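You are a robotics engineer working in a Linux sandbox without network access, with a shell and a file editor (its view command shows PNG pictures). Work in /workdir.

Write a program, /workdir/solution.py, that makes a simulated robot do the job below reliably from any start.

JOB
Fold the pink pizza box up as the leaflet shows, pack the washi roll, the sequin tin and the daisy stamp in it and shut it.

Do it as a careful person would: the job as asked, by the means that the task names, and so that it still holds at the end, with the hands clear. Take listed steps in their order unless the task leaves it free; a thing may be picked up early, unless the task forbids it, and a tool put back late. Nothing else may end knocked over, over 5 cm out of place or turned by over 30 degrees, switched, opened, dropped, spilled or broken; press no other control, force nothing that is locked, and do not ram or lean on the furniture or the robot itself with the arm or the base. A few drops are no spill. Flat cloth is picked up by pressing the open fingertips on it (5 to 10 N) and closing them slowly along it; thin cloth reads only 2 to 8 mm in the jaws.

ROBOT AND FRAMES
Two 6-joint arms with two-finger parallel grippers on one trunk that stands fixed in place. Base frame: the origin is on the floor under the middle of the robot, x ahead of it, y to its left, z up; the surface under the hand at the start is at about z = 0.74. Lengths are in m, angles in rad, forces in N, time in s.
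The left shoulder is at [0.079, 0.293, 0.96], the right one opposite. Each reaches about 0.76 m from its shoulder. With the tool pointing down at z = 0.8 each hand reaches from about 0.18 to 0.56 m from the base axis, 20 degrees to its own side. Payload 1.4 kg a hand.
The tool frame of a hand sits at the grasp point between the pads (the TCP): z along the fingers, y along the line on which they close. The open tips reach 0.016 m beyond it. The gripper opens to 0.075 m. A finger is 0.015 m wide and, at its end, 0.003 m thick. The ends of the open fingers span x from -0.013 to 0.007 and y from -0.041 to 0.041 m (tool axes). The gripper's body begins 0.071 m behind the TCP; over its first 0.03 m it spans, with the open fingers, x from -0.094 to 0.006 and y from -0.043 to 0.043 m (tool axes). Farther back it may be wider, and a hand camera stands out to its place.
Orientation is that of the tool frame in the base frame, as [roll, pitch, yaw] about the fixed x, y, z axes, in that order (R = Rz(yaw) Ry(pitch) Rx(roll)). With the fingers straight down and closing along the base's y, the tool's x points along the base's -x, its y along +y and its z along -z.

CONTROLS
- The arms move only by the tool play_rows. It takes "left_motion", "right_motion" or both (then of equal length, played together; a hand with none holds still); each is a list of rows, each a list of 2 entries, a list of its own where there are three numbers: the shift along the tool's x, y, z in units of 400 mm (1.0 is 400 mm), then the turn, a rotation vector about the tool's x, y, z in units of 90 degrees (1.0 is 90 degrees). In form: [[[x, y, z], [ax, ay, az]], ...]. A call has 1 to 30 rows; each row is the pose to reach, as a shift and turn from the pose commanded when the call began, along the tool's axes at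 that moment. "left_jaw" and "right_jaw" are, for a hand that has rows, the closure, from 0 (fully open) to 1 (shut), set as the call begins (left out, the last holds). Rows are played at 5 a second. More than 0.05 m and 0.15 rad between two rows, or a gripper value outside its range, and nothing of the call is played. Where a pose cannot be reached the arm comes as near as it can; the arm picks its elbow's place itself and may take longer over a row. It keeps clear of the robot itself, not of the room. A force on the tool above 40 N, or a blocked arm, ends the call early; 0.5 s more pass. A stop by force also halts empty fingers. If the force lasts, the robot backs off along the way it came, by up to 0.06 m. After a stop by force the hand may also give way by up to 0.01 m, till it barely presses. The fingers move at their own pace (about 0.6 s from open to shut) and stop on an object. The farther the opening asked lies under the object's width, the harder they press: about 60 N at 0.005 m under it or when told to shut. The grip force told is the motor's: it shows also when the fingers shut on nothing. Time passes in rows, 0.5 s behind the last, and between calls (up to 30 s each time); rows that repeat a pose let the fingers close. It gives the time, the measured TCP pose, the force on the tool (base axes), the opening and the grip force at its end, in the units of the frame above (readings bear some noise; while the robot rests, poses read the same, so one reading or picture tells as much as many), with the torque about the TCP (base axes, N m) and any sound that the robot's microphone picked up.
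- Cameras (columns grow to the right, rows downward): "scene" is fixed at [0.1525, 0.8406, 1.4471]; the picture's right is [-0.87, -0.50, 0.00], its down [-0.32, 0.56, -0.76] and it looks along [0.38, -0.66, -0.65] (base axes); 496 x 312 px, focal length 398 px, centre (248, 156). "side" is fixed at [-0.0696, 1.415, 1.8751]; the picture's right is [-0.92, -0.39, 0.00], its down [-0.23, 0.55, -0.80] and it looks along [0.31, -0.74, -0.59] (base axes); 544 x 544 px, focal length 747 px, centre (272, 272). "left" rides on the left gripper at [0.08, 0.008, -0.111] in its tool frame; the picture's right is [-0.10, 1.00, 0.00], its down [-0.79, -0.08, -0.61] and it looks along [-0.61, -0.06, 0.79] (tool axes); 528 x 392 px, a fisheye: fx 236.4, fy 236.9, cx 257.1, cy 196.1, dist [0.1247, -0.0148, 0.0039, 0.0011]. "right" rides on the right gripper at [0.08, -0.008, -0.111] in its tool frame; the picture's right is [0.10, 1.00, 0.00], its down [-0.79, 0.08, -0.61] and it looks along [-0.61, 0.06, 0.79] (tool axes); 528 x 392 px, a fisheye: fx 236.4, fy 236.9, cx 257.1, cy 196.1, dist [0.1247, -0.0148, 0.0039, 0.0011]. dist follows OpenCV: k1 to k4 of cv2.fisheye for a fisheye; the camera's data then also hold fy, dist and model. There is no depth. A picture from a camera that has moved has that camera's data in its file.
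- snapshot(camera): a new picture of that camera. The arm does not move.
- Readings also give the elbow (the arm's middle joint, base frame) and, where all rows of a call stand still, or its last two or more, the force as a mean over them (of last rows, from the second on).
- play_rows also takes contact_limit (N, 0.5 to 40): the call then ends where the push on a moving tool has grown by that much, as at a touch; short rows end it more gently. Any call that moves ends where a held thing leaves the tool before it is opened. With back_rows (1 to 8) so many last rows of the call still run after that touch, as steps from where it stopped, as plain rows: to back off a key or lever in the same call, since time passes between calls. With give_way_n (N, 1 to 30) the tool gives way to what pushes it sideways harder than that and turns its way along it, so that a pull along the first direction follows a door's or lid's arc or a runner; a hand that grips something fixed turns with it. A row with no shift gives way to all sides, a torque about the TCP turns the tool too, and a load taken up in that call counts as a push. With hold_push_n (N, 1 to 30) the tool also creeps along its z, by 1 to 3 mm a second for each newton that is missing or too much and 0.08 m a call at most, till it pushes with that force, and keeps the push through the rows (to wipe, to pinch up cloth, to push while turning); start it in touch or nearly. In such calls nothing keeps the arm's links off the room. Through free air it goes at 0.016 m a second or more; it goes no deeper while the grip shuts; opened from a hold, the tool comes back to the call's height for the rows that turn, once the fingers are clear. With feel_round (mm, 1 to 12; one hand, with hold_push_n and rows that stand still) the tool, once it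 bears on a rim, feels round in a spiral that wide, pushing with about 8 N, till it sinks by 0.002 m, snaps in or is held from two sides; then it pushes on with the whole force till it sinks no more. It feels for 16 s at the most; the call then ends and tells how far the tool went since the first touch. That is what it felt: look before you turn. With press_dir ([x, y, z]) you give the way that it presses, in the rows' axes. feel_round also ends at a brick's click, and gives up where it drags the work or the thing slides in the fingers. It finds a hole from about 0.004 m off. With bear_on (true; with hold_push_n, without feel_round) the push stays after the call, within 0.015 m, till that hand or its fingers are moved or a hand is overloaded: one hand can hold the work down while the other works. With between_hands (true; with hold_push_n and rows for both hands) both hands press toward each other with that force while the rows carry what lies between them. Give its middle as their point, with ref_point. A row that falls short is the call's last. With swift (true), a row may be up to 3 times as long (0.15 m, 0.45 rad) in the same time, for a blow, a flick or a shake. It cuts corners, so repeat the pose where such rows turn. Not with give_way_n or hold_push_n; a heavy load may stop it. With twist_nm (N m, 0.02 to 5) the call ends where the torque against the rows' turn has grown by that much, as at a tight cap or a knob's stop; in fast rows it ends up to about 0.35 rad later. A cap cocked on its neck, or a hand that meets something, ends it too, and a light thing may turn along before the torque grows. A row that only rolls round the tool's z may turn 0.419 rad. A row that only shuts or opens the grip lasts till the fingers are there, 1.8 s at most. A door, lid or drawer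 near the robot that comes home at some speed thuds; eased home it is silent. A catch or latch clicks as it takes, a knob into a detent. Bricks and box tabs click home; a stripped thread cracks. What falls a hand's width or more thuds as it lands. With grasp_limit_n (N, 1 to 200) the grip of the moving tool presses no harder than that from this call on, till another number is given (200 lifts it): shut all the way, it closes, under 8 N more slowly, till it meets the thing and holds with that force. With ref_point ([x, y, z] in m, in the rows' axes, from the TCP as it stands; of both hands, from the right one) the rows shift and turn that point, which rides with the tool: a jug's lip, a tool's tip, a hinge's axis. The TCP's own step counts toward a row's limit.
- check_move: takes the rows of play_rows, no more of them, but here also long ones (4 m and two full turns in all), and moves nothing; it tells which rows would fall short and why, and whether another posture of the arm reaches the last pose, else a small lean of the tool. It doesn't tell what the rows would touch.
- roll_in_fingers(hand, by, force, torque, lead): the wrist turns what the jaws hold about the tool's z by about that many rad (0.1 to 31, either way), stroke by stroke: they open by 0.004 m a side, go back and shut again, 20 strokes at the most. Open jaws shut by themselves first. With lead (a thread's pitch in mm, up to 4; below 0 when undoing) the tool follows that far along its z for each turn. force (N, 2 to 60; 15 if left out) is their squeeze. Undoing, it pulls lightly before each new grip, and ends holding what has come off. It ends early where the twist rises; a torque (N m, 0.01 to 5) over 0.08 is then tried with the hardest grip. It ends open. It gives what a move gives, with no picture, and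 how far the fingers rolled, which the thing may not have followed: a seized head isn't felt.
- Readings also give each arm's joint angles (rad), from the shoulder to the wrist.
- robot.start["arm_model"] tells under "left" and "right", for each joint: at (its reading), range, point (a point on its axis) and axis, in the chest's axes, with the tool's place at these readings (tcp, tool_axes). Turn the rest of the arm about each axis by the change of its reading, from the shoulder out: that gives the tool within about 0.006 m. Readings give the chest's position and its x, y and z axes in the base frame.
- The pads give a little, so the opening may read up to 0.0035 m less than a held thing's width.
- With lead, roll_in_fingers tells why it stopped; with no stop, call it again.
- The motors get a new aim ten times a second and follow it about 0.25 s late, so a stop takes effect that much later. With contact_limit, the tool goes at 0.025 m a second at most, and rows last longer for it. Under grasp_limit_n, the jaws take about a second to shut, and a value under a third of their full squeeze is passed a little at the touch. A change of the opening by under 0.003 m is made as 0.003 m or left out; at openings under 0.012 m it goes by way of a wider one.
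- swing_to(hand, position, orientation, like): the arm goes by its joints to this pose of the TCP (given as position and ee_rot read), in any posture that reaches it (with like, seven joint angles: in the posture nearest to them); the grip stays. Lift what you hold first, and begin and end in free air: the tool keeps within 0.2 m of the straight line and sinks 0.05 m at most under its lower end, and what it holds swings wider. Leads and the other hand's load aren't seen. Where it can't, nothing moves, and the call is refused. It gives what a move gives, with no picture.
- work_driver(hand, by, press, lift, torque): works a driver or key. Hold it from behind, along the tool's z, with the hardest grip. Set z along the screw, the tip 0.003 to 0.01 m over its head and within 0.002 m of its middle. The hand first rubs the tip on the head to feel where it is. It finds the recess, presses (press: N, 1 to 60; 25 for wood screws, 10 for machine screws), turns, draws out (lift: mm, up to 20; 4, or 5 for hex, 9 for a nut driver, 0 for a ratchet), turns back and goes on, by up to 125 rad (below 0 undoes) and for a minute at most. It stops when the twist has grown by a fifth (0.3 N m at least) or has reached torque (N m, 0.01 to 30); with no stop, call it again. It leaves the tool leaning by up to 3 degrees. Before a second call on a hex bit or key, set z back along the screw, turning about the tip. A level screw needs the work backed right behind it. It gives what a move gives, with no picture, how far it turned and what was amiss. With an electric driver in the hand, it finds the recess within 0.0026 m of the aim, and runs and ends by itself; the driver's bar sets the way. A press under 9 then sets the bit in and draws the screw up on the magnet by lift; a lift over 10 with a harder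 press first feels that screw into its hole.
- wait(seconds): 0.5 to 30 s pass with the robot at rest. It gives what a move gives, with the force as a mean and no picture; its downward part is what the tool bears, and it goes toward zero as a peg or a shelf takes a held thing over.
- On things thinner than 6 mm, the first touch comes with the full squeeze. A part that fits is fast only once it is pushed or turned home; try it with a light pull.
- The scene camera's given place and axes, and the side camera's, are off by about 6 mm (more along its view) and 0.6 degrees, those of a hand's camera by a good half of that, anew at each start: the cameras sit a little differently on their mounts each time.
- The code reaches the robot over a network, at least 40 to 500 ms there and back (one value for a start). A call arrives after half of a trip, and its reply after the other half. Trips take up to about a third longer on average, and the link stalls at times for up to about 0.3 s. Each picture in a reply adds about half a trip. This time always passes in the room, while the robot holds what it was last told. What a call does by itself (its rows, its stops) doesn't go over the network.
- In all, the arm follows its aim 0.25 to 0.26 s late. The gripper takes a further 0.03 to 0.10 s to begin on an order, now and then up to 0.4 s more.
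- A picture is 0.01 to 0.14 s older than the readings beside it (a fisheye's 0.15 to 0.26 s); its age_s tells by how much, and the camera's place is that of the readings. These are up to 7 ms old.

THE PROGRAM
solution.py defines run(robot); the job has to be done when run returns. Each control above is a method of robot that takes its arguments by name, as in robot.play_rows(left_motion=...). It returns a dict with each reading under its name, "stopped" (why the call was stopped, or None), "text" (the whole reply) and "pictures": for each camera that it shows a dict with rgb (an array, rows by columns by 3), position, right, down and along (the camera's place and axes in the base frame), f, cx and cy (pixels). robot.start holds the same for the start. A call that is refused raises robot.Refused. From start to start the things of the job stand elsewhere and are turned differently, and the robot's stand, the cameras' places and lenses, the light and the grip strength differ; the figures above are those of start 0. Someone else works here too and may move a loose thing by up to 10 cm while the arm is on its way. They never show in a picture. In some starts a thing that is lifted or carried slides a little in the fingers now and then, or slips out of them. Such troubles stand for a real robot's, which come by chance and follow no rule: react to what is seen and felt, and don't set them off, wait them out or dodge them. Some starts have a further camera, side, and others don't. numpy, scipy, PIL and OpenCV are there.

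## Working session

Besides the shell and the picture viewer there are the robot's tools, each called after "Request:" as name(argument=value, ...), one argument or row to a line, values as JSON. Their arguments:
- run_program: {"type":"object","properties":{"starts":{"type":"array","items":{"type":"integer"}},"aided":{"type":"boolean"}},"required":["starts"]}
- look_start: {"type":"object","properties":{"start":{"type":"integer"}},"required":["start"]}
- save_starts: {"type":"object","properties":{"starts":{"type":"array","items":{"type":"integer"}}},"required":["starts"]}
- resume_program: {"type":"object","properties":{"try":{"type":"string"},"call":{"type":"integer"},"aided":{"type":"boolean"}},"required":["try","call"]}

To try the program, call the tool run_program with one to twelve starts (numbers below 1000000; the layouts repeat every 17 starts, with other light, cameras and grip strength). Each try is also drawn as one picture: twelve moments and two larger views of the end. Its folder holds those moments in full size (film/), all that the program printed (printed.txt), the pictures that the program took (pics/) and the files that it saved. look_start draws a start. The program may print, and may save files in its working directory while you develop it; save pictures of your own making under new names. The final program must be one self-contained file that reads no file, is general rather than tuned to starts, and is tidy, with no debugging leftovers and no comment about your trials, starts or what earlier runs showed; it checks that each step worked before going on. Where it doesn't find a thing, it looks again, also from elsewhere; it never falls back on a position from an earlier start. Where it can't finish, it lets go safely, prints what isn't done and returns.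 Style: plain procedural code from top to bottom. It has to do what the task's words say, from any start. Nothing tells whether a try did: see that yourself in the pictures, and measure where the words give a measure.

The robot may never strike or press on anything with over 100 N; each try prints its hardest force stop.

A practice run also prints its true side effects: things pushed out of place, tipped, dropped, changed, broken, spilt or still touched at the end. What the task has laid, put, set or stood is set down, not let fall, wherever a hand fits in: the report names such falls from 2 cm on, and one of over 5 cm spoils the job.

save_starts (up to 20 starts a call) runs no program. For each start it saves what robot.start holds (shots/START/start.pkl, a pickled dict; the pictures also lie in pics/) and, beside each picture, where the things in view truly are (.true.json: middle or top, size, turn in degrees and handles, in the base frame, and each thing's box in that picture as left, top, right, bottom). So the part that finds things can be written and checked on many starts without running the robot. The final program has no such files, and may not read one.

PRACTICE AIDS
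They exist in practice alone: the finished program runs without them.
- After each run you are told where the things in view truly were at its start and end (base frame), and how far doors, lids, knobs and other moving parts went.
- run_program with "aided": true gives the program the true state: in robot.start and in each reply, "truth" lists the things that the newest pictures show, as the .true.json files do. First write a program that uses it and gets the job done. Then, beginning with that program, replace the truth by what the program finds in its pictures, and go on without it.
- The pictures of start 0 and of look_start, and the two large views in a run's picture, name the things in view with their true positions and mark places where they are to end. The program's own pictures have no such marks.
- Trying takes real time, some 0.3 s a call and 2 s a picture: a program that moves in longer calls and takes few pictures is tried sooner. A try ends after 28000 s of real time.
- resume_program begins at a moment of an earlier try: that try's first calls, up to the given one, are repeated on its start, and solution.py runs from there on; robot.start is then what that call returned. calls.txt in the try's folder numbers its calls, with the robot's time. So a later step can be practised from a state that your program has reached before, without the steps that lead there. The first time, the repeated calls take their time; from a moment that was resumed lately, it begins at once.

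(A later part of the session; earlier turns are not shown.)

```bash
cd /workdir && cat src/65_drag.py src/70_fold.py src/75_goods.py
```

```text
# ---------------------------------------------------------------- sliding the flat blank about

TRAY_LINE, LEAFLET_LINE, EDGE_LINE = 0.075, 0.64, 0.30
DRAG_PUSH = 5.0
DRAG_SPOTS = np.array([(0, y, 2.8) for y in (-140, -95, -45, 0, 45, 93, 140, 185, 225)]
                      + [(x, y, 2.8) for x in (-95, 95) for y in (-45, 0, 45)]) * MM


def frame_at(place):
    return pose((place[0], place[1], TABLE), turn(Z, place[2]))


def slide_path(rig, way):
    """Places (x, y, yaw) along a way: first away from the tray and the leaflet, then round, then in."""
    here = rig.x[SLOT["box"]].copy()
    corners = apply(inverse(box_pose(rig.x)), edge_places(rig.x, EDGE_POINT, EDGE_PANEL))
    marks = [here]
    for place in np.linspace(here, here + way, int(abs(way[2]) / 0.1) + 2):
        spread = apply(frame_at(place), corners)
        marks.append(place + [min(LEAFLET_LINE - spread[:, 0].max(), 0), max(TRAY_LINE - spread[:, 1].min(), 0), 0])
    places = [here]
    for place in np.vstack([np.linspace(a, b, 50) for a, b in zip(marks, marks[1:])]):
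        if np.linalg.norm((place - places[-1]) * [1, 1, 0.15]) > 0.008:
            places.append(place)
    return places[1:19]


def pick_spots(rig, places):
    """The spots for the two hands that take the box farthest along the places, and how far that is."""
    frames = [box_pose(rig.x)] + [frame_at(place) for place in places]
    balls = {hand: [] for hand in HANDS}
    for hand in HANDS:
        for spot in DRAG_SPOTS:
            balls[hand].append([])
            for frame in frames:
                at = apply(frame, spot)
                tip = pressing_pose(hand, at)
                if at[0] < EDGE_LINE or joint_room(hand, tip) < 0.1:
                    break
                balls[hand][-1].append(arm_balls(hand, tip))
    best = (0, 0, None, None)
    for left, left_balls in zip(DRAG_SPOTS, balls["left"]):
        for right, right_balls in zip(DRAG_SPOTS, balls["right"]):
            gaps = [arm_gap(a, b) for a, b in zip(left_balls, right_balls)]
            count = np.argmax(np.array(gaps + [0]) < 0.035) - 1
            apart = np.linalg.norm(left - right)
            if apart > 0.11 and (count, -abs(apart - 0.2)) > best[:2]:
                best = (count, -abs(apart - 0.2), left, right)
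    if best[0] < 1:
        raise Trouble("the box lies where the two hands can't slide it")
    return {"left": best[2], "right": best[3]}, best[0]


def slide_once(rig, way):
    """Press on the blank with both hands and slide it along a way as far as they can go. It lags behind them."""
    places = slide_path(rig, way + np.clip(0.5 * way, (-0.03, -0.03, -0.2), (0.03, 0.03, 0.2)))
    chosen, count = pick_spots(rig, places)
    frames = [box_pose(rig.x)] + [frame_at(place) for place in places[:count]]
    down = {hand: pressing_pose(hand, apply(frames[0], spot)) for hand, spot in chosen.items()}
    travel(rig, jaws={"left": 1, "right": 1}, **{hand: shifted(tip, 0.015 * Z) for hand, tip in down.items()})
    follow(rig, {hand: between(rig.aim[hand], tip, 0.004) for hand, tip in down.items()})
    bear(rig, left=-DRAG_PUSH * Z, right=-DRAG_PUSH * Z)
    paths, pushes = {}, {}
    for hand, spot in chosen.items():
        track = np.array([apply(frame, spot) for frame in frames])
        moves = np.diff(track, axis=0)
        paths[hand] = [pressing_pose(hand, at) for at in track[1:]]
        pushes[hand] = DRAG_PUSH * (0.6 * moves / (np.linalg.norm(moves, axis=1)[:, None] + 0.001) - Z)
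    follow(rig, paths, pushes)
    bear(rig, left=-DRAG_PUSH * Z, right=-DRAG_PUSH * Z)
    bear(rig, left=NO_PUSH, right=NO_PUSH)
    follow(rig, {hand: between(rig.aim[hand], raised(hand, rig.aim[hand], 0.11), 0.012) for hand in HANDS},
           jaws={"left": 0, "right": 0})
    rig.x[SLOT["box"]] += 0.7 * (places[count - 1] - rig.x[SLOT["box"]])
    look(rig, "left", "right", moved=0.03)


def slide_to(rig, place):
    for _ in range(12):
        way = way_to(rig, place)
        if np.hypot(way[0], way[1]) < 0.018 and abs(way[2]) < 7 * DEG:
            return
        slide_once(rig, way)
    raise Trouble("the blank doesn't follow the fingers")
# ---------------------------------------------------------------- working on panels

JAW_SPAN = 0.075
SET_SHARE = 0.59


def jaw_for(gap):
    return 1 - gap / JAW_SPAN


def states(a, b, step=4 * DEG):
    """The box's states on the way from a (left out) to b."""
    change = np.abs(b - a)
    count = int(max(change[HINGE_SLOTS].max() / step, (change[SLOT["box"]] / (0.01, 0.01, 0.06)).max())) + 1
    return np.linspace(a, b, count + 1)[1:]


def grip_on(panel, at, pointing, side, depth=0.0):
    """A hand's pose on a panel, in the flat blank's frame (mm); side tells which way round the hand is."""
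    z = unit([*pointing, 0])
    axes = np.array([np.cross(side * Z, z), side * Z, z]).T
    return SimpleNamespace(panel=panel, pose=pose(np.array([*at, depth]) * MM, axes))


def gripping(x, grip):
    return placed_panels(x)[grip.panel] @ grip.pose


def backed(tip, distance):
    return tip @ pose((0, 0, -distance))


def bend(rig, grips, angles, place=None, push=None):
    """With hands that pinch its panels, take the box to new crease angles and perhaps to another place."""
    way = states(rig.x, bent(rig, angles, place))
    pushes = None if push is None else {hand: push for hand in grips}
    follow(rig, {hand: [gripping(x, grip) for x in way] for hand, grip in grips.items()}, pushes, rest=2)
    rig.x[SLOT["box"]], rig.x[HINGE_SLOTS] = way[-1][SLOT["box"]], way[-1][HINGE_SLOTS]


def set_jaw(rig, hand, gap, rows=5, force=200):
    follow(rig, {hand: [rig.aim[hand]]}, jaws={hand: jaw_for(gap)}, rest=rows, grasp_limit_n=force)


def shut_on_card(rig, hand):
    set_jaw(rig, hand, 0)
    if rig.reply[hand + "_finger_gap"] < 0.0008:
        raise Trouble("the card wasn't between the fingers")


def pinch(rig, hand, grip, height=0.09, from_above=False):
    """Come at a panel's edge, along the fingers or from above, and shut them on it."""
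    tip = gripping(rig.x, grip)
    travel(rig, height, jaws={hand: jaw_for(0.04)}, **{hand: shifted(tip, 0.04 * Z) if from_above else backed(tip, 0.04)})
    go(rig, hand, tip, step=0.006)
    shut_on_card(rig, hand)


def let_go(rig, hand, back=0.04):
    bear(rig, **{hand: NO_PUSH})
    set_jaw(rig, hand, 0.03, 3)
    go(rig, hand, reachable(hand, backed(rig.aim[hand], back)), step=0.01)


def hold_down(rig, hand, spot, force, lean=0):
    """Press shut fingers on a spot (mm, in the box's frame), the wrist leaning toward the box's back."""
    tip = pressing_pose(hand, on_box(rig, *spot, 2.8))
    tip[:3, :3] = turn(box_pose(rig.x)[:3, 0], -lean * DEG) @ tip[:3, :3]
    travel(rig, jaws={hand: 1}, **{hand: shifted(tip, 0.015 * Z)})
    go(rig, hand, tip, step=0.004)
    bear(rig, **{hand: -force * Z})


def lift_off(rig, hand, height=0.09):
    bear(rig, **{hand: NO_PUSH})
    go(rig, hand, raised(hand, rig.aim[hand], height), step=0.012)


def shovel(hand, at, inward, lean, gap=0.0):
    """The hand leaning back from a level direction, with its lower fingertip at a place."""
    pointing = inward * np.sin(lean * DEG) - Z * np.cos(lean * DEG)
    upward = inward * np.cos(lean * DEG) + Z * np.sin(lean * DEG)
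    return hand_pose(hand, at + upward * gap / 2, pointing, upward)


def felt(rig, hand, point, height):
    """Learn from a touch that a point of the hand is at a known height."""
    arm = read_joints(rig, hand), rig.heading[hand], rig.push[hand]
    slots = np.concatenate([SLOT[hand, name] for name in ARM_ERRORS])
    expected, matrix = slopes(lambda x: apply(true_tip(x, hand, *arm), point)[2:], rig.x, slots)
    loosen(rig, (hand, "drift"), [0, 0, 0.003, 0, 0, 0])
    rig.x, rig.cov = kalman(rig.x, rig.cov, matrix, height - expected, np.array([0.0005 ** -2]))


def get_under(rig, hand, edge, inward):
    """Raise a flat edge by friction with one corner of a fingertip, and swing the other corner under it.

    The other hand, which holds the box down, braces it against the push."""
    gap, other = 0.03, "left" if hand == "right" else "right"
    held = rig.push[other]
    plain = shovel(hand, edge, inward, 20, gap)[:3, :3]
    along = np.cross(Z, inward)
    corner = np.array([-0.006, -np.sign(plain[:, 1] @ inward) * gap / 2, 0])
    side = np.sign(plain[:, 0] @ along)

    def placed(ahead, up, roll, yaw, lean=0):
        rot = turn(along, -lean * DEG) @ turn(Z, side * yaw * DEG) @ turn(inward, -side * roll * DEG) @ plain
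        return pose(edge + (ahead * inward + up * Z) * MM - rot @ corner, rot)

    travel(rig, jaws={hand: jaw_for(gap)}, **{hand: placed(-14, 14, 0, 15)})
    go(rig, hand, placed(-12, 0, 0, 15), step=0.005, push=-4 * Z, rest=2)
    felt(rig, hand, corner, TABLE + 0.001)
    bear(rig, **{other: held - 4 * inward})
    go(rig, hand, placed(0, 0, 0, 15), step=0.003, push=4 * inward - 3 * Z)
    marks = np.array([[0, 0, 0, 0, 15, 0, 4, -3], [3, 0, 0, 0, 15, 0, 7.5, -2], [12, 0, 15, 20, 15, 0, 7.5, 0],
                      [20, 0, 15, 20, -20, 0, 7.5, 0], [27, 5, 15, 20, -20, 30, 3, 0], [29, 10, 15, 20, -20, 30, 2, 0]])
    rows = np.array([np.interp(np.arange(1, 30), marks[:, 0], column) for column in marks.T[1:]]).T
    follow(rig, {hand: [placed(*row[:5]) for row in rows]}, {hand: rows[:, 5:] @ [inward, Z]})
    bear(rig, **{other: held})


def outer_face(x, panel, spot):
    """The place of a spot (mm, in the flat blank's frame) on a panel's outer face, and the way into that face."""
    frame = placed_panels(x)[panel]
    return apply(frame, (spot[0] * MM, spot[1] * MM, -BOARD / 2)), frame[:3, 2]


def sweep(rig, hand, panel, spots, angles, inward, leans, force, gap=0.035):
    """Push a panel round with the lower fingertip on its outer face, from a first spot and lean to a last."""
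    way = states(rig.x, bent(rig, angles))
    path, pushes = [], []
    for k, (x, spot, lean) in enumerate(zip(way, np.linspace(spots[0], spots[-1], len(way)), np.linspace(*leans, len(way)))):
        at, normal = outer_face(x, panel, spot)
        path.append(shovel(hand, at, inward, lean, gap))
        pushes.append(rig.push[hand] + (force * normal - rig.push[hand]) * min((k + 1) / 3, 1))
    follow(rig, {hand: path}, {hand: pushes}, {hand: jaw_for(gap)})
    rig.x[HINGE_SLOTS] = way[-1][HINGE_SLOTS]


def reach_of(rig, hand, grip, hinge, angle):
    """How far toward an angle a hand can turn a panel in one grip."""
    reached = crease(rig, hinge)
    for x in states(rig.x, bent(rig, {hinge: angle})):
        if joint_room(hand, gripping(x, grip)) < 0.05:
            break
        reached = float(x[SLOT[hinge][0]]) / DEG
    return reached


def side_grip(hand, side, marks, slant=0):
    """A hand's grip on the middle of a side, the way round that suits some states of the box best."""
    sign = -1 if "left" in side else 1
    grips = [grip_on(side, (sign * 108, 0), (-sign, np.tan(slant * DEG)), way) for way in (1, -1)]
    return max(grips, key=lambda grip: min(joint_room(hand, gripping(x, grip)) for x in marks))


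def take_by_side(rig, *places):
    """Pinch the left side and slide the box by it through some places."""
    grip = side_grip("left", "left side", [rig.x] + [bent(rig, {}, place) for place in places])
    pinch(rig, "left", grip)
    lifted = SimpleNamespace(panel=grip.panel, pose=backed(grip.pose, 0.002))
    for place in places:
        bend(rig, {"left": lifted}, {}, place)
# ---------------------------------------------------------------- the goods
# A thing's place is (x, y, yaw). Its colour weighs the logarithms of red, green and blue.

FOOT = TABLE + 0.0035
GRID = 0.002
COMPASS = np.array([(np.cos(a), np.sin(a), 0) for a in np.arange(32) * np.pi / 16])


def round_thing(width, height, colour, slot):
    return SimpleNamespace(outline=COMPASS * width / 2, normals=COMPASS, height=height, colour=colour, slot=slot, round=True)


def block(length, width, height, colour, slot):
    normals = np.repeat(COMPASS[::8], 8, 0)
    outline = (normals + np.cross(Z, normals) * np.tile(np.linspace(-0.9, 0.9, 8), 4)[:, None]) * (length / 2, width / 2, 0)
    return SimpleNamespace(outline=outline, normals=normals, height=height, colour=colour, slot=slot, round=False)


GOODS = {"washi roll": round_thing(0.044, 0.016, (-1, 1, 0), (0, 36)),
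         "sequin tin": round_thing(0.046, 0.017, (0, -1, 1), (-28, -12)),
         "daisy stamp": block(0.048, 0.032, 0.018, (0, 1, -1), (32, -12))}
VIEWS = [(0.33, -0.16, 0.97, 8), (0.26, -0.3, 0.95, -5), (0.25, -0.2, 0.94, -8), (0.28, -0.06, 0.94, -2),
         (0.37, -0.33, 0.96, 6), (0.47, -0.25, 0.95, 12), (0.46, -0.07, 0.94, 14), (0.33, 0.06, 0.89, 8)]


def top_outline(thing, place):
    return thing.outline @ turn(Z, place[2]).T + (place[0], place[1], FOOT + thing.height)


def seen_at(rig, shot, image, places):
    """What an image made from a picture holds at places in the room (nan out of view)."""
    seen = apply(inverse(camera_pose(rig.x, shot)), places)
    return np.where(seen[..., 2] > 0.02, sample(image, project(shot.picture, seen)), np.nan)


def from_above(rig, shot, thing, middle=(0.42, -0.04), reach=0.4, cell=GRID):
    """A grid of places at the height of a thing's top, and the picture's colour and brightness where it sees them steeply."""
    grid = np.mgrid[-reach:reach:cell, -reach:reach:cell, :1].transpose(1, 2, 3, 0)[:, :, 0] + (*middle, FOOT + thing.height)
    away = grid - camera_pose(rig.x, shot)[:3, 3]
    steep = np.hypot(away[..., 0], away[..., 1]) < -1.7 * away[..., 2]
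    images = np.log(shot.rgb) @ thing.colour, shot.bright
    return grid, *(np.where(steep, gaussian_filter(seen_at(rig, shot, image, grid), 0.001 / cell), np.nan) for image in images)


def find_ring(rig, shot, thing):
    """How clearly a picture shows a round thing by a ring of its colour (0 for not at all), and its place."""
    grid, colour, bright = from_above(rig, shot, thing)

    def ring(image, radius):
        return np.array([np.roll(image, shift, (0, 1)) for shift in np.round(COMPASS[::4, :2] * radius / GRID).astype(int)])

    inside = np.sort([*ring(colour, 0.016), *ring(colour, 0.019)], 0)
    around = np.sort(ring(colour, 0.036), 0)[4]
    score = np.nan_to_num(np.minimum(inside[4], inside.mean(0) - around) * (ring(bright, 0.016).mean(0) > 3.3))
    if score.max() < 0.18:
        return 0, None
    sharpness, place = fit_thing(rig, shot, thing, grid[np.unravel_index(score.argmax(), score.shape)][:2])
    return max(sharpness, 0) + 0.02, place


def match_daisy(view, yaws):
    """The best likeness, in a view from above, to a dark daisy on evenly coloured wood, and its place."""
    grid, colour, bright = map(np.nan_to_num, view)
    cell = grid[1, 0, 0] - grid[0, 0, 0]
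    half = round(0.026 / cell)
    x, y = np.mgrid[-half:half + 1, -half:half + 1] * cell
    best = (-1, None)
    for yaw in yaws:
        radius, angle = np.hypot(x, y), np.arctan2(y, x) - yaw
        along, across = radius * np.cos(angle), radius * np.sin(angle)
        face = (np.abs(along) < 0.021) & (np.abs(across) < 0.0135)
        daisy = gaussian_filter(1.0 * (radius < 0.0075 + 0.006 * np.abs(angle * 6 / np.pi % 2 - 1)), 0.0012 / cell)
        patterns, sizes = np.linalg.qr(np.array([face, along, across, along ** 2, across ** 2, -daisy])[:, face].T)
        kernels = np.zeros((6, *face.shape))
        kernels[:, face] = (patterns * np.sign(np.diag(sizes))).T / np.sqrt(face.sum())
        *shading, match = (cv2.filter2D(bright, -1, kernel) for kernel in kernels)
        square, wood, wood_square = (cv2.filter2D(image, -1, kernels[0]) for image in (bright ** 2, colour, colour ** 2))
        plausible = (wood > 0.16) & (wood_square - wood ** 2 < 0.1 ** 2) & (shading[0] > 3.5) & (match < 0.18)
        score = plausible * match / np.sqrt(np.abs(square - np.square(shading).sum(0)) + 0.025 ** 2)
        if score.max() > best[0]:
            best = (score.max(), np.array([*grid[np.unravel_index(score.argmax(), score.shape)][:2], yaw]))
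    return best


def find_daisy(rig, shot, thing):
    """How clearly a picture shows the stamp by the print on its top and its edge (0 for not at all), and its place."""
    _, near = match_daisy(from_above(rig, shot, thing), np.arange(0, 180, 15) * DEG)
    likeness, place = match_daisy(from_above(rig, shot, thing, near[:2], 0.032, 0.0008), np.arange(0, 180, 3) * DEG)
    rim, band = top_outline(thing, place), 0.002 * thing.normals @ turn(Z, place[2]).T
    steps = sum(np.abs(seen_at(rig, shot, image, rim + band) - seen_at(rig, shot, image, rim - band))
                for image in (np.log(shot.rgb) @ thing.colour, shot.bright))
    return max(likeness + min(np.percentile(np.nan_to_num(steps), 35), 0.15) - 0.78, 0), place


def fit_thing(rig, shot, thing, near):
    """The sharpest change from a thing's colour that its outline can lie on near a spot, and the place for that."""
    logs = gaussian_filter(np.log(shot.rgb), (0.7, 0.7, 0))
    camera = camera_pose(rig.x, shot)
    colour, bright = logs @ thing.colour, logs.mean(-1)
    place = np.array([*near, 0.0])
    for reach, swing, band in ((0.014, 90 * DEG, 0.0035), (0.004, 12 * DEG, 0.002), (0.0012, 3 * DEG, 0.0015)):
        shifts = np.mgrid[-1:1:9j, -1:1:9j, :1].reshape(3, -1).T * reach + (*place[:2], FOOT)
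        best = -np.inf
        for yaw in [0] if thing.round else place[2] + np.linspace(-swing, swing, 19):
            outline, normals = thing.outline @ turn(Z, yaw).T, thing.normals @ turn(Z, yaw).T
            far_side = ((camera[:3, 3] - shifts.mean(0) - outline) * normals).sum(1) < 0
            rim = shifts[:, None] + outline + np.outer(far_side, Z) * thing.height
            inner, outer = (project(shot.picture, apply(inverse(camera), rim + side * band * normals)) for side in (-1, 1))
            change = [sample(image, inner) - sample(image, outer) for image in (colour, bright)]
            steps = np.nan_to_num(np.clip(change[0], -0.2, 1.5) + 0.2 * np.minimum(np.abs(change[1]), 0.4))
            k = steps.mean(1).argmax()
            if steps[k].mean() > best:
                best, found, sharpness = steps[k].mean(), np.array([*shifts[k, :2], yaw]), np.percentile(steps[k], 30)
        place = found
    return sharpness, place


def see_things(rig, cameras, names):
    """Note the places of things that show in new pictures, each from its best view. Gives their names.

    A thing whose top doesn't show is still taken as seen if its outline does where it lay before."""
    shots, seen = [take(rig, camera) for camera in cameras], []
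    for name in names:
        thing, sightings = GOODS[name], []
        for shot in shots:
            clearness, place = (find_ring if thing.round else find_daisy)(rig, shot, thing)
            if not clearness and name in rig.things:
                sharpness, place = fit_thing(rig, shot, thing, rig.things[name][:2])
                clearness = 0.3 * max(sharpness - 0.06, 0)
            if clearness:
                sightings.append((clearness / (0.1 + np.linalg.norm(place[:2] - camera_pose(rig.x, shot)[:2, 3])), place))
        if sightings:
            rig.things[name] = max(sightings, key=lambda sighting: sighting[0])[1]
            seen.append(name)
    return seen


def look_for(rig, name):
    """Look for a thing with the left camera over the box and the right one from view to view, the nearest first."""
    near = rig.things.get(name, VIEWS[0])[:2]
    for *at, tilt in sorted(VIEWS, key=lambda view: np.hypot(view[0] - near[0], view[1] - near[1])):
        travel(rig, 0.12, {"left": 0, "right": 0}, left=easy_pose("left", (0.31, 0.37, 1.0), 0), right=easy_pose("right", at, tilt))
        if name in see_things(rig, HANDS, GOODS):
            return
    raise Trouble(f"the {name} is nowhere to be seen")


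def room_in_box(rig, name, place):
    """How far a thing at a place keeps from where the wings and the flap come down, and from the back."""
    x, y, _ = apply(inverse(box_pose(rig.x)), top_outline(GOODS[name], place)).T
    return min(0.069 - np.abs(x).max(), y.min() + 0.047, 0.065 - y.max())


def slanted(place, heading, tilt):
    """The fingertips on the ground at a place, tilted toward a heading, with the jaws' line level."""
    return pose((place[0], place[1], FOOT + 0.0035), turn(Z, heading) @ turn(Y, -tilt * DEG) @ DOWN)


def ease_of(tip, gap, obstacles):
    """A mark for a pose of the right hand: its room among obstacles, and a little for its joints' room."""
    joints = min(joint_room("right", shifted(tip, rise * Z)) for rise in (0, 0.08))
    if joints < 0.15 or (apply(tip, HAND_BALLS[:, :3])[:, 0] - HAND_BALLS[:, 3]).min() < 0.17:
        return -1
    return min(hand_gap(tip, obstacles, gap), 0.008) + 0.004 * min(joints, 0.4)


def obstacles_for(rig, name):
    edges = edge_places(rig.x, EDGE_POINT, EDGE_PANEL)
    others = [top_outline(GOODS[other], place) for other, place in rig.things.items() if other != name]
    return np.vstack([edges[edges[:, 2] > TABLE + 0.012], *others])


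def choose_grasp(rig, name, like=None):
    """The best way to take a thing, by preference like an earlier choice: the hand's pose, the thing's width and its turn in the hand."""
    thing, place, obstacles = GOODS[name], rig.things[name], obstacles_for(rig, name)
    outward = np.arctan2(*(place[:2] - arm_base("right")[:2])[::-1])
    liked, grasps = like.heading if like else outward, []
    for heading in outward + np.arange(-8, 9) * 15 * DEG if thing.round else place[2] + np.arange(4) * 90 * DEG:
        width = 2 * (thing.outline @ turn(Z, heading - place[2])[:, 1]).max()
        for tilt in (22, 28, 33, 38):
            tip = slanted(place, heading, tilt)
            mark = ease_of(tip, width + 0.016, obstacles) + 0.002 * np.cos(heading - liked) - 0.0003 * abs(tilt - 29) - 0.2 * width
            grasps.append(SimpleNamespace(mark=mark, tip=tip, heading=heading, tilt=tilt, width=width, turned=place[2] - heading))
    best = max(grasps, key=lambda grasp: grasp.mark)
    if best.mark < -0.015:
        raise Trouble(f"the hand can't get at the {name}")
    return best


def choose_slot(rig, name, grasp):
    """The hand's pose for setting a held thing down in the box, as near its slot as there is room."""
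    thing, obstacles, yaw = GOODS[name], obstacles_for(rig, name), rig.x[SLOT["box"]][2]
    others = [top_outline(GOODS[other], place) for other, place in rig.things.items() if other != name] + [np.zeros((1, 3))]
    spots = sorted(np.mgrid[-48:49:4, -32:45:4].reshape(2, -1).T, key=lambda spot: np.linalg.norm(spot - thing.slot))
    best = (-0.03, None)
    for spot in spots:
        detour = 0.4 * np.linalg.norm(spot - thing.slot) * MM
        for heading in yaw + np.arange(-15, 121, 15) * DEG if 0.017 - detour > best[0] else ():
            place = np.array([*on_box(rig, *spot, 0)[:2], heading + grasp.turned])
            beyond = np.vstack(others)[:, None] - top_outline(thing, place)
            apart = (beyond * (thing.normals @ turn(Z, place[2]).T)).sum(2).max(1).min()
            room, tip = min(apart, room_in_box(rig, name, place), 0.007), slanted(place, heading, grasp.tilt)
            if room > 0.002:
                best = max(best, (room + ease_of(tip, grasp.width + 0.008, obstacles) - detour, tip), key=lambda pair: pair[0])
    if best[1] is None:
        raise Trouble(f"there is no room for the {name} in the box")
    return best[1]


def touch_down(rig, tip):
    go(rig, "right", shifted(tip, 0.012 * Z), step=0.008)
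    go(rig, "right", tip, step=0.003, rest=2)


def pick_up(rig, name):
    """Hover over a thing till a last look finds it under the hand, and take it."""
    grasp = choose_grasp(rig, name)
    for _ in range(5):
        travel(rig, 0.085, {"right": 0}, right=shifted(grasp.tip, 0.05 * Z))
        if not see_things(rig, ["right"], [name]):
            look_for(rig, name)
        before, grasp = grasp, choose_grasp(rig, name, grasp)
        if len(between(before.tip, grasp.tip, 0.02, 0.3)) == 1:
            break
    else:
        raise Trouble(f"the {name} doesn't show under the hand")
    choose_slot(rig, name, grasp)
    go(rig, "right", shifted(grasp.tip, 0.05 * Z), shifted(grasp.tip, 0.035 * Z), jaw=jaw_for(grasp.width + 0.016))
    touch_down(rig, grasp.tip)
    set_jaw(rig, "right", 0, 8, 15)
    if abs(rig.reply["right_finger_gap"] - grasp.width + 0.001) > 0.005:
        raise Trouble(f"the {name} wasn't squarely between the fingers")
    return grasp


def set_down(rig, name, grasp, tip):
    travel(rig, 0.085, right=shifted(tip, 0.07 * Z))
    touch_down(rig, tip)
    set_jaw(rig, "right", grasp.width + 0.008, 4)
    rig.things[name] = np.array([*tip[:2, 3], np.arctan2(tip[1, 2], tip[0, 2]) + grasp.turned])
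    go(rig, "right", shifted(tip, 0.08 * Z), step=0.008)
```

```bash
cd /workdir && cat src/80_steps.py src/90_run.py
```

```text
# ---------------------------------------------------------------- the leaflet's steps
# Each step is one attempt, and tells whether it worked. Folded card springs back, so each crease
# is bent past its place and held there. The places (x, y, yaw) are where the hands can do a step.

SIDES_PLACE = (0.35, 0.21, -90)
FRONT_EARS_WAY = [(0.35, 0.3, -100), (0.41, 0.375, -154)]
BACK_EARS_WAY = [(0.35, 0.34, -120), (0.35, 0.33, -60), (0.37, 0.33, -10)]
ROLL_PLACE = (0.354, 0.164, 3)
BACK_WALL_PLACE = (0.465, 0.172, 31)
PACK_PLACE = (0.345, 0.15, 12)
LID_PLACE = (0.42, 0.17, 8)
PALM_GAP = 0.064
FRONT_CORNER = ["front wall", "wall top", "inner wall", "left side", "right side", "left front ear", "right front ear"]
FRONT_GRIP = grip_on("front wall", (10, -97), (np.sin(35 * DEG), np.cos(35 * DEG)), 1, 3.3)


def look_down(rig, *creases, moved=0.004):
    look_from(rig, 0.1, creases, moved, left=(0.33, 0.36, 0.87), right=(0.33, 0.03, 0.87))


def lies_at(rig, place, within=0.012):
    return np.linalg.norm(way_to(rig, place) * (1, 1, 0.15)) < within


def carry(rig, way):
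    """Slide the box by its left side along a way of places, unless it already lies at the last."""
    if not lies_at(rig, way[-1]):
        nearest = np.argmin([abs(way_to(rig, place)[2]) for place in way])
        take_by_side(rig, *way[nearest:])
        let_go(rig, "left")
        look_down(rig, moved=0.005)


def raise_side(rig, side, angle, slant=0):
    """With the same side's hand, get under a flat side, pinch it and take it to an angle."""
    hand, sign = side.split()[0], (-1 if "left" in side else 1)
    grip = side_grip(hand, side, [bent(rig, {side: 35}), bent(rig, {side: angle})], slant)
    get_under(rig, hand, on_box(rig, sign * 124.8, 0, 0), -sign * box_pose(rig.x)[:3, 0])
    rig.x = bent(rig, {side: 35})
    go(rig, hand, gripping(rig.x, grip), swing=0.05, step=0.004, push=NO_PUSH)
    return grip


def set_side(rig, side, grip):
    """With the left hand pinching a side, bend it far in, let it come back upright and see that it stays."""
    bend(rig, {"left": grip}, {side: 143}, push=-3 * Z)
    pause(rig, 10)
    bend(rig, {"left": grip}, {side: 84})
    let_go(rig, "left")
    look_down(rig, side, moved=0.01)
    return crease(rig, side) > 74


def fold_left_side(rig):
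    slide_to(rig, SIDES_PLACE)
    if crease(rig, "left side") < 30:
        hold_down(rig, "right", (95, 0), 22)
        grip = raise_side(rig, "left side", 143)
        lift_off(rig, "right")
        travel(rig, right=parked("right"))
        shut_on_card(rig, "left")
    else:
        grip = side_grip("left", "left side", [rig.x, bent(rig, {"left side": 143})])
        pinch(rig, "left", grip)
    return set_side(rig, "left side", grip)


def fold_right_side(rig):
    if crease(rig, "right side") < 35:
        take_by_side(rig, SIDES_PLACE)
        travel(rig, jaws={"right": 0}, right=easy_pose("right", on_box(rig, 130, 0, 90), 30))
        bear(rig, left=-22 * Z)
        look(rig, "right", moved=0.005)
        grip = raise_side(rig, "right side", 85, 12)
        let_go(rig, "left")
        travel(rig, left=parked("left"))
        shut_on_card(rig, "right")
        bend(rig, {"right": grip}, {"right side": reach_of(rig, "right", grip, "right side", 100)}, push=-3 * Z)
        pause(rig, 6)
        bend(rig, {"right": grip}, {"right side": crease(rig, "right side") * SET_SHARE})
        let_go(rig, "right")
        look_down(rig, "right side", moved=0.01)
    travel(rig, right=parked("right"))
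    grip = side_grip("left", "right side", [rig.x, bent(rig, {"right side": 143})], 22)
    pinch(rig, "left", grip)
    return set_side(rig, "right side", grip)


def fold_ear(rig, ear, way, held):
    """The left hand leans away from the ear's crease, so that the side wall doesn't stop its finger."""
    carry(rig, way)
    across, along = (-1 if "left" in ear else 1), (-1 if "front" in ear else 1)
    grip = grip_on(ear, (across * 110, along * 107), (-across, -along * np.tan(12 * DEG)), -1)
    hold_down(rig, "right", held, 4, -along * 12)
    rig.x = bent(rig, {ear: max(crease(rig, ear), 10)})
    angle = reach_of(rig, "left", grip, ear, 148)
    pinch(rig, "left", grip)
    bend(rig, {"left": grip}, {ear: angle})
    pause(rig, 8)
    lag = np.linalg.norm(tip_pose(rig, "left")[:3, 3] - rig.aim["left"][:3, 3])
    bend(rig, {"left": grip}, {ear: angle * SET_SHARE})
    let_go(rig, "left")
    lift_off(rig, "right")
    look_down(rig, ear)
    if crease(rig, ear) < 55:
        return False
    forget(rig, ear, DEG, angle * SET_SHARE * DEG)
    return angle > 142 and lag < 0.012


def raise_front_wall(rig):
    carry(rig, BACK_EARS_WAY)
    inward = box_pose(rig.x)[:3, 1]
    hold_down(rig, "left", (0, 20), 20, 10)
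    if crease(rig, "front wall") < 12:
        get_under(rig, "right", on_box(rig, 0, -169.3, 0), inward)
        rig.x = bent(rig, {"front wall": 8})
    else:
        travel(rig, jaws={"right": jaw_for(0.03)}, right=shovel("right", on_box(rig, 0, -185, 12), inward, 50, 0.03))
    go(rig, "right", shovel("right", on_box(rig, 0, -155, 12), inward, 50, 0.03), step=0.004, swing=0.06, push=NO_PUSH)
    for angle, leans, force in ((40, (50, 50), 2.2), (70, (50, 45), 2.2), (92, (45, 45), 3)):
        sweep(rig, "right", "inner wall", [(0, -152)], {"front wall": angle}, inward, leans, force)
    pause(rig, 8)
    sweep(rig, "right", "inner wall", [(0, -152)], {"front wall": 48}, inward, (45, 50), 0)
    go(rig, "right", shifted(rig.aim["right"], -0.04 * inward))
    lift_off(rig, "left", 0.12)
    rig.x = bent(rig, {"front wall": 52})
    look_from(rig, creases=["front wall"], left=(0.33, 0.42, 0.89), right=(0.33, 0.0, 0.89))
    return crease(rig, "front wall") > 35


def eased(hand, tip):
    """The pose tipped about the line of the jaws, to the side that spares the joints."""
    return max([tip @ pose(rot=turn(Y, side * 20 * DEG)) for side in (1, -1)], key=lambda m: joint_room(hand, m))


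def roll_over(rig):
    """With the right hand, push the inner wall over into the box."""
    inward, gap = box_pose(rig.x)[:3, 1], 0.046
    hold_down(rig, "left", (0, 105), 15, 10)

    def rolling(wall, rolled, lean):
        top = min(0.65 * rolled, 95)
        x = bent(rig, {"front wall": wall, "wall top": top, "inner wall": rolled - top})
        return eased("right", shovel("right", outer_face(x, "inner wall", (0, -160))[0], inward, lean, -gap - 0.002))

    # The front wall's angle, how far the inner wall is rolled, the hand's lean, its push inward and down.
    marks = [(50, 0, 35, 0, 0), (90, 0, 30, 0.5, 0), (90, 30, 25, 3.2, 2.8), (90, 60, 20, 2, 5),
             (90, 80, 12, -1.5, 6), (90, 100, 6, -3.5, 5.5), (90, 135, 0, -4, 4)]
    rolled = crease(rig, "wall top") + crease(rig, "inner wall")
    if rolled > 70:
        marks = [(crease(rig, "front wall"), rolled, 35, 0, 0), (90, rolled, 8, 3.5, 2), (90, rolled + 8, 4, 1, 6), (90, 135, 0, -3, 5)]
    travel(rig, 0.1, jaws={"right": jaw_for(gap)}, right=shifted(rolling(*marks[0][:3]), -0.03 * inward))
    go(rig, "right", rolling(*marks[0][:3]), step=0.008)
    for a, b in zip(marks, marks[1:]):
        rows = np.linspace(a, b, 9)[1:]
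        follow(rig, {"right": [rolling(*row[:3]) for row in rows]}, {"right": rows[:, 3:] @ [inward, -Z]})


def seat_tabs(rig, astride):
    """Squeeze the inner wall to the front wall and, with a light grip, press it down till its tabs click."""
    clicks = rig.clicks
    for _ in range(4):
        set_jaw(rig, "right", 0, 15)
        set_jaw(rig, "right", 0, 3, 12)
        set_jaw(rig, "right", 0, 3, 12 * 15 / np.clip(rig.reply["right_gripper_force"], 9, 15))
        gap = rig.reply["right_finger_gap"]
        for push in (14, 17, 20) if 0.005 < gap < 0.012 else ():
            if rig.clicks == clicks and tip_pose(rig, "right")[2, 3] > TABLE + 0.013:
                bear(rig, right=-push * Z)
        bear(rig, right=NO_PUSH)
        if rig.clicks > clicks:
            break
        go(rig, "right", shifted(astride, 0.008 * Z), astride, jaw=jaw_for(gap + 0.004), step=0.004)
    set_jaw(rig, "right", 0.04)
    lift_off(rig, "right", 0.1)


def press_home(rig):
    """With both open fingertips of the left hand, press on the wall's top till the tabs are home."""
    on_top = hand_pose("left", on_box(rig, 0, -64.5, 51), -Z, box_pose(rig.x)[:3, 0])
    travel(rig, right=parked("right"))
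    travel(rig, 0.1, {"left": 0}, left=shifted(on_top, 0.012 * Z))
    go(rig, "left", on_top, step=0.003)
    bear(rig, left=-8 * Z)
    bear(rig, left=-16 * Z)
    pause(rig, 5)
    lift_off(rig, "left", 0.1)


def roll_inner_wall(rig):
    cameras = {"left": (0.36, 0.34, 0.89), "right": (0.39, -0.02, 0.89)}
    if not lies_at(rig, ROLL_PLACE, 0.025):
        travel(rig, 0.14, right=parked("right"))
        take_by_side(rig, ROLL_PLACE)
        let_go(rig, "left")
        look_from(rig, moved=0.005, **cameras)
    if crease(rig, "front wall") < 80 or not rig.clicks:
        inward = box_pose(rig.x)[:3, 1]
        astride = eased("right", hand_pose("right", on_box(rig, 0, -55.6, 21), -Z, inward))
        rig.shapes = [dict.fromkeys(FRONT_CORNER, 90), {"front wall": 52, "wall top": 56, "inner wall": 50},
                      {"front wall": 50, "wall top": 0, "inner wall": 0}]
        if crease(rig, "front wall") < 80:
            roll_over(rig)
            go(rig, "right", astride, jaw=jaw_for(0.032), step=0.004, push=NO_PUSH, rest=2)
            lift_off(rig, "left")
            travel(rig, left=easy_pose("left", cameras["left"]))
        else:
            travel(rig, jaws={"right": jaw_for(0.04)}, right=astride)
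        seat_tabs(rig, astride)
        rig.x[SLOT["box"][:2]] += 0.008 * inward[:2]
        look_from(rig, creases=["front wall"], moved=0.012, **cameras)
    if crease(rig, "front wall") > 80:
        press_home(rig)
        look_from(rig, creases=["front wall"], **cameras)
    if crease(rig, "front wall") < 80 or not rig.clicks:
        return False
    for hinge in FRONT_CORNER:
        forget(rig, hinge, 0.5 * DEG, 90 * DEG)
    return True


def hold_front(rig):
    if not holds_front(rig):
        pinch(rig, "right", FRONT_GRIP, 0.14, from_above=True)


def raise_back_wall(rig):
    front = {"right": FRONT_GRIP}
    hold_front(rig)
    bend(rig, front, {}, BACK_WALL_PLACE)
    look_from(rig, 0.1, left=(0.33, 0.4, 0.9))
    inward = -box_pose(rig.x)[:3, 1]
    bend(rig, front, {"floor": 6})
    travel(rig, 0.1, jaws={"left": jaw_for(0.05)}, left=shovel("left", on_box(rig, 0, 300, 9), inward, 50, 0.05))
    go(rig, "left", shovel("left", on_box(rig, 0, 268, 9), inward, 50, 0.05), step=0.006)
    bend(rig, front, {"floor": 0})
    rig.x = bent(rig, {"back wall": 3})
    sweep(rig, "left", "flap", [(0, 270)], {"back wall": 45}, inward, (50, 45), 1, 0.05)
    sweep(rig, "left", "flap", [(0, 270)], {"back wall": 92}, inward, (45, 45), 1, 0.025)
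    pause(rig, 6)
    sweep(rig, "left", "flap", [(0, 270)], {"back wall": 45}, inward, (45, 35), 0, 0.025)
    go(rig, "left", backed(rig.aim["left"], 0.03), step=0.01)
    loosen(rig, "lid", 3 * DEG)
    look_from(rig, 0.2, ["back wall"], left=(0.3, 0.36, 0.96))
    return crease(rig, "back wall") > 25


def look_at_lid(rig, *creases):
    travel(rig, 0.25, {"left": 0}, left=easy_pose("left", (0.36, 0.38, 1.0)))
    loosen(rig, "floor", 0.01)
    loosen(rig, "lid", 2 * DEG)
    look(rig, "left", "right", creases=["back wall", *creases])


def fold_on_lid(rig, grip, first, last, angle, least):
    """Fold a wing or the flap in. The right hand sets the box's place and pitch so that the left can follow."""
    grips = {"left": grip, "right": FRONT_GRIP}
    travel(rig, 0.25, {"left": 0}, left=easy_pose("left", (0.36, 0.38, 1.0)))
    hold_front(rig)
    bend(rig, {"right": FRONT_GRIP}, {"floor": first["floor"]}, first["place"])
    look_at_lid(rig)
    pinch(rig, "left", grip, 0.2)
    bend(rig, grips, {"floor": last["floor"], "back wall": last["back wall"], grip.panel: angle}, last["place"])
    pause(rig, 7)
    if grip.panel == "flap":
        bend(rig, grips, {"back wall": 42, "floor": 0, "flap": angle * SET_SHARE}, (0.43, 0.18, 8))
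    else:
        bend(rig, grips, {"back wall": 42, grip.panel: angle * SET_SHARE})
    let_go(rig, "left")
    look_at_lid(rig, grip.panel)
    return crease(rig, grip.panel) > least


def fold_left_wing(rig):
    grip = grip_on("left wing", (-102, 212), (np.sin(33 * DEG), -np.cos(33 * DEG)), 1)
    return fold_on_lid(rig, grip, {"place": (0.479, 0.19, 32), "floor": 35},
                       {"place": (0.459, 0.19, 32), "floor": 9, "back wall": 34}, 152, 78)


def fold_right_wing(rig):
    grip = grip_on("right wing", (102, 212), (-np.sin(35 * DEG), -np.cos(35 * DEG)), -1)
    return fold_on_lid(rig, grip, {"place": (0.402, 0.178, 61), "floor": 0},
                       {"place": (0.402, 0.178, 61), "floor": 0, "back wall": 54}, 152, 78)


def fold_flap(rig):
    grip = grip_on("flap", (0, 270), (np.sin(37 * DEG), -np.cos(37 * DEG)), -1)
    return fold_on_lid(rig, grip, {"place": (0.45, 0.21, 10), "floor": 10},
                       {"place": (0.45, 0.21, 10), "floor": 15, "back wall": 15}, 112, 45)


def set_box_down(rig, place):
    """Slide the box to a place by its front wall and let go of it."""
    hold_front(rig)
    bend(rig, {"right": FRONT_GRIP}, {"floor": 0}, place)
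    let_go(rig, "right", 0)
    forget(rig, "floor", 0.1 * DEG, 0)
    travel(rig, 0.14, {"right": 0}, right=easy_pose("right", (0.36, 0.0, 0.9)))
    look(rig, "left", "right", creases=["back wall"])


def pack(rig, name):
    if not lies_at(rig, PACK_PLACE, 0.025):
        set_box_down(rig, PACK_PLACE)
    look_for(rig, name)
    if room_in_box(rig, name, rig.things[name]) < -0.003:
        grasp = pick_up(rig, name)
        try:
            travel(rig, right=shifted(choose_slot(rig, name, grasp), 0.083 * Z))
            look(rig, "left", "right", moved=0.002)
            set_down(rig, name, grasp, choose_slot(rig, name, grasp))
        except Trouble as trouble:
            if rig.jaw["right"] == 1 and not isinstance(trouble, Slip):
                set_down(rig, name, grasp, grasp.tip)
            raise
        look_for(rig, name)
    return room_in_box(rig, name, rig.things[name]) > -0.003


def palm(x):
    """The left hand, open, with its far fingertip on the lid and, once the lid is flat enough, its near one by the hinge."""
    at, normal = outer_face(x, "lid", (0, 190))
    lean = np.arctan2(-normal @ box_pose(x)[:3, 1], -normal[2]) / DEG
    return shovel("left", at, -box_pose(x)[:3, 1], min(lean, 50), -PALM_GAP)


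def swing_lid_over(rig):
    """The right hand holds the front wall down while the left brings the lid over the box."""
    backward = box_pose(rig.x)[:3, 1]
    wall_top = shovel("right", on_box(rig, 0, -62, 51), backward, 48)
    travel(rig, jaws={"right": 1}, right=shifted(wall_top, 0.011 * Z))
    go(rig, "right", wall_top, step=0.003)
    bear(rig, right=-6 * Z)
    bear(rig, right=3 * backward - 12 * Z)
    rig.x = bent(rig, {"back wall": crease(rig, "back wall") - 8})
    behind = shovel("left", outer_face(rig.x, "lid", (0, 226))[0], -backward, 53)
    travel(rig, 0.2, {"left": 1}, left=shifted(behind, 0.05 * backward))
    go(rig, "left", behind, step=0.008)
    sweep(rig, "left", "lid", [(0, 226), (0, 190)], {"back wall": 90}, -backward, (53, 50), 0.8, 0)
    go(rig, "left", palm(rig.x), jaw=jaw_for(PALM_GAP), rest=2)
    way = states(rig.x, bent(rig, {"lid": 60}))
    pushes = [force * outer_face(x, "lid", (0, 190))[1] for x, force in zip(way, np.linspace(1, 3, len(way)))]
    follow(rig, {"left": [palm(x) for x in way]}, {"left": pushes})
    rig.x = way[-1]
    bear(rig, left=-backward - 3.5 * Z)
    bear(rig, right=-5 * Z)
    bear(rig, right=NO_PUSH)
    go(rig, "right", *(shovel("right", on_box(rig, 0, y, z), backward, 48) for y, z in ((-75, 58), (-115, 80))), step=0.012)


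def tuck_flap(rig):
    """The right fingertip folds the flap under and leads it past the front wall while the left hand lowers the lid."""
    backward, rest = box_pose(rig.x)[:3, 1], crease(rig, "flap")

    def touching(x, along):
        at, normal = outer_face(x, "flap", (0, 245.8 + along))
        return shovel("right", at, backward, 42), normal

    first = touching(rig.x, 26)[0]
    go(rig, "right", shifted(first, 0.025 * Z - 0.035 * backward), shifted(first, 0.018 * Z), step=0.012)
    go(rig, "right", first, step=0.004)
    # The lid's and the flap's angle, the fingertip's distance from the flap's crease, its push and the left's push down.
    marks = np.array([(60, rest, 26, 0.5, 3.5), (60, 88, 26, 2.1, 4.5), (60, 104, 28, 2.8, 6), (72, 106, 32, 2.6, 7), (80, 100, 17, 2.6, 7)])
    rows = np.vstack([np.linspace(a, b, 7)[1:] for a, b in zip(marks, marks[1:])])
    paths, pushes = {"left": [], "right": []}, {"left": [], "right": []}
    for lid, flap, along, force, down in rows:
        x = bent(rig, {"lid": lid, "flap": flap})
        tip, normal = touching(x, along)
        paths["left"].append(palm(x))
        paths["right"].append(tip)
        pushes["right"].append(force * normal)
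        pushes["left"].append(-backward * max(force * normal @ backward, 1) - down * Z)
    follow(rig, paths, pushes, rest=0)
    rig.x = bent(rig, {"lid": 80, "flap": 95})
    away = shovel("right", on_box(rig, 0, -100, 75), backward, 42)
    follow(rig, {"right": between(rig.aim["right"], away, 0.008), "left": [rig.aim["left"]]}, {"right": NO_PUSH, "left": -2 * backward - 7 * Z})


def shut_lid(rig):
    if crease(rig, "lid") < 30:
        set_box_down(rig, LID_PLACE)
    if crease(rig, "lid") < 84:
        rig.shapes = [dict.fromkeys(["back wall", "lid", "flap", "left wing", "right wing"], 90)]
        rig.shapes += [{"back wall": wall, "lid": lid, "flap": 60} for wall in (35, 50, 65, 80) for lid in (0, 35, 53, 70)]
        swing_lid_over(rig)
        tuck_flap(rig)
        way = states(rig.x, bent(rig, {"lid": 89.5, "flap": 90}), 2 * DEG)
        follow(rig, {"left": [palm(x) for x in way]})
        pause(rig, 10)
        travel(rig, jaws={"right": 0}, right=easy_pose("right", (0.33, -0.03, 0.87)))
        lift_off(rig, "left", 0.2)
        pause(rig, 5)
        look_from(rig, 0.2, ["lid"], left=(0.33, 0.36, 0.87), right=(0.33, -0.03, 0.87))
    return crease(rig, "lid") > 84
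# ---------------------------------------------------------------- the job

TRIES = 4
STEPS = [
    ("find the box", find_box),
    ("learn how the arms sit", learn_arms),
    ("fold the left side up", fold_left_side),
    ("fold the right side up", fold_right_side),
    ("fold the left front ear in", lambda rig: fold_ear(rig, "left front ear", FRONT_EARS_WAY, (30, 180))),
    ("fold the right front ear in", lambda rig: fold_ear(rig, "right front ear", FRONT_EARS_WAY, (15, 185))),
    ("fold the left back ear in", lambda rig: fold_ear(rig, "left back ear", BACK_EARS_WAY, (45, -140))),
    ("fold the right back ear in", lambda rig: fold_ear(rig, "right back ear", BACK_EARS_WAY, (-45, -152))),
    ("fold the front wall up", raise_front_wall),
    ("roll the inner wall over", roll_inner_wall),
    ("fold the back wall up", raise_back_wall),
    ("fold the left wing in", fold_left_wing),
    ("fold the right wing in", fold_right_wing),
    ("fold the flap in", fold_flap),
    ("pack the washi roll", lambda rig: pack(rig, "washi roll")),
    ("pack the sequin tin", lambda rig: pack(rig, "sequin tin")),
    ("pack the daisy stamp", lambda rig: pack(rig, "daisy stamp")),
    ("shut the lid", shut_lid)]


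def retire(rig, *hands):
    """Have hands stop pushing, let go, back off and park, as far as they can."""
    for hand in hands:
        with suppress(Trouble, rig.robot.Refused):
            rig.aim[hand] = reachable(hand, tip_pose(rig, hand))
            rig.push[hand] = NO_PUSH
            set_jaw(rig, hand, np.clip(rig.reply[hand + "_finger_gap"] + 0.012, 0.03, JAW_SPAN), 3)
        with suppress(Trouble, rig.robot.Refused):
            go(rig, hand, reachable(hand, backed(rig.aim[hand], 0.06)), step=0.01)
    for hand in hands:
        with suppress(Trouble, rig.robot.Refused):
            go(rig, hand, reachable(hand, shifted(rig.aim[hand], (0, HANDS[hand] * 0.03, 0.03))), step=0.05)
        with suppress(Trouble, rig.robot.Refused):
            travel(rig, 0.2, **{hand: parked(hand)})
            reorder(rig, hand)


def withdraw(rig):
    """Get both hands clear. A box that is held tipped up is laid flat first."""
    if holds_front(rig) and crease(rig, "floor") > 3:
        retire(rig, "left")
        with suppress(Trouble, rig.robot.Refused):
            bend(rig, {"right": FRONT_GRIP}, {"floor": 0})
        retire(rig, "right")
    else:
        retire(rig, *HANDS)


def do_step(rig, what, step):
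    """Try a step a few times, letting go and finding the box anew after a mishap."""
    lost = False
    for _ in range(TRIES):
        try:
            if lost:
                find_box(rig, [hinge for hinge in HINGES if hinge in what or (hinge == "back wall" and crease(rig, hinge) > 10)])
            lost = False
            if step(rig):
                return True
            print(f"Tried to {what}, but it didn't hold.")
        except (Trouble, rig.robot.Refused) as trouble:
            print(f"Tried to {what}, but {trouble}.")
            withdraw(rig)
            lost = True
    return False


def run(robot):
    rig = new_rig(robot)
    for number, (what, step) in enumerate(STEPS):
        if not do_step(rig, what, step):
            withdraw(rig)
            print("Not done: " + "; ".join(what for what, _ in STEPS[number:]) + ".")
            return
```

```bash
cd /workdir && grep -v "stops so far" runs/098_start57/trace.txt | grep -n -B25 -A25 "^Tried" | cut -c1-220
```

```text
5-[70 176s] #2 fold the left side up: Ls=84 Rs=1 Lfe=-1 Lbe=-1 box 348,212,-90 est-3+2-0
6-      fits l91r85s70s86 l76r82s64s85 l87r79
7-[111 290s] #3 fold the right side up: Ls=84 Rs=83 Lfe=-1 Rfe=-1 Lbe=-1 Rbe=-1 box 349,212,-90 est-3+2-0
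8-      fits r71 l88r43 l83r78
9-[140 370s] #4 fold the left front ear in: Ls=85 Rs=83 Lfe=88 Rfe=-1 Rbe=-1 box 411,372,-154 est-1+4+0
10-      fits l71r77 l76r83
11-[158 423s] #5 fold the right front ear in: Ls=85 Rs=84 Lfe=87 Rfe=87 Rbe=-1 box 411,371,-154 est-1+4+0
12-      fits l72r75
13-[188 507s] #6 fold the left back ear in: Ls=85 Rs=84 Lfe=87 Rfe=87 Lbe=88 box 373,328,-11 est-1+3+0
14-      fits l61r84 l71r77
15-[206 561s] #7 fold the right back ear in: Ls=85 Rs=85 Lfe=87 Rfe=87 Lbe=88 Rbe=87 box 373,330,-11 est-0+3+0
16-      fits l67r81
17-[227 620s] #8 fold the front wall up: Ls=85 Rs=85 Lfe=88 Rfe=88 Lbe=88 Rbe=87 fw=50 top=1 box 373,330,-11 est-0+3+0
18-      fits l79r51
19-   [257] ['heard: click, click']
20-[275 757s] #9 roll the inner wall over: Lfe=90 Rfe=90 Lbe=87 Rbe=87 fw=89 top=90 in=90 box 354,184,3 est-1+2+0
21-      fits l75r69 l64r68l62r69l78r67l78r70 l79r77
22-[292 807s] #10 fold the back wall up: Ls=89 Rs=89 Lfe=90 Rfe=90 Lbe=88 Rbe=88 fw=90 top=89 in=91 bw=41 flap=1 box 474,176,31 est+0+0+0
23-      fits l76 l68
24-[311 866s] #11 fold the left wing in: Ls=89 Rs=89 Lfe=90 Rfe=90 Lbe=88 Rbe=88 fw=90 top=89 in=92 bw=42 lid=-1 flap=-1 box 460,190,32 tilt 8 est-1+1-0
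25-      fits l65r21 l71r30
26-[329 919s] #12 fold the right wing in: Ls=89 Rs=89 Lfe=90 Rfe=90 Lbe=88 Rbe=88 fw=90 top=89 in=92 bw=40 Rw=90 box 403,178,61 est+1+0-0
27-      fits l87r52 l87r51
28-[346 970s] #13 fold the flap in: Ls=89 Rs=89 Lfe=90 Rfe=90 Lbe=88 Rbe=88 fw=90 top=89 in=92 bw=36 Lw=88 flap=64 box 430,181,8 est+1+1+0
29-      fits l68r31 l74r40
30:Tried to pack the washi roll, but it didn't hold.
31-[393 1085s] #14 pack the washi roll: Ls=89 Rs=89 Lfe=90 Rfe=90 Lbe=88 fw=89 top=88 in=91 Lw=88 Rw=90 flap=64 box 351,154,12 est+1+3-1 wa(1,37,11 e+1+1) se(17,-419,12 e-5-3) da(56,-354,13 e-4-3)
32-      fits l92r66 l86r63 l76r50
33-[413 1138s] #15 pack the sequin tin: Ls=89 Rs=89 Lfe=90 Rfe=90 Lbe=88 fw=89 top=88 in=91 Lw=88 Rw=90 flap=64 box 352,155,12 est-2+2-0 wa(-0,37,11 e+1+1) se(-31,-3,11 e+0+2) da(55,-355,13 e-1-1)
34-      fits l77r66
35-[434 1194s] #16 pack the daisy stamp: Ls=89 Rs=89 Lfe=90 Rfe=90 Lbe=88 fw=89 top=88 in=91 Lw=88 Rw=90 flap=64 box 352,155,12 est-1+4-0 wa(-0,37,11 e+1+0) se(-31,-3,11 e-0+2) da(31,-4,12 e-1+1)
36-      fits l67r62
37-[470 1294s] #17 shut the lid: Ls=89 Lfe=90 Rfe=90 Lbe=89 Rbe=89 fw=89 top=87 in=92 bw=87 lid=92 Lw=88 flap=87 box 420,166,8 est+3+2+0 se(-32,-3,11) da(31,-4,12)
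38-      fits l67r59 l49r72l72r50l76r70
```

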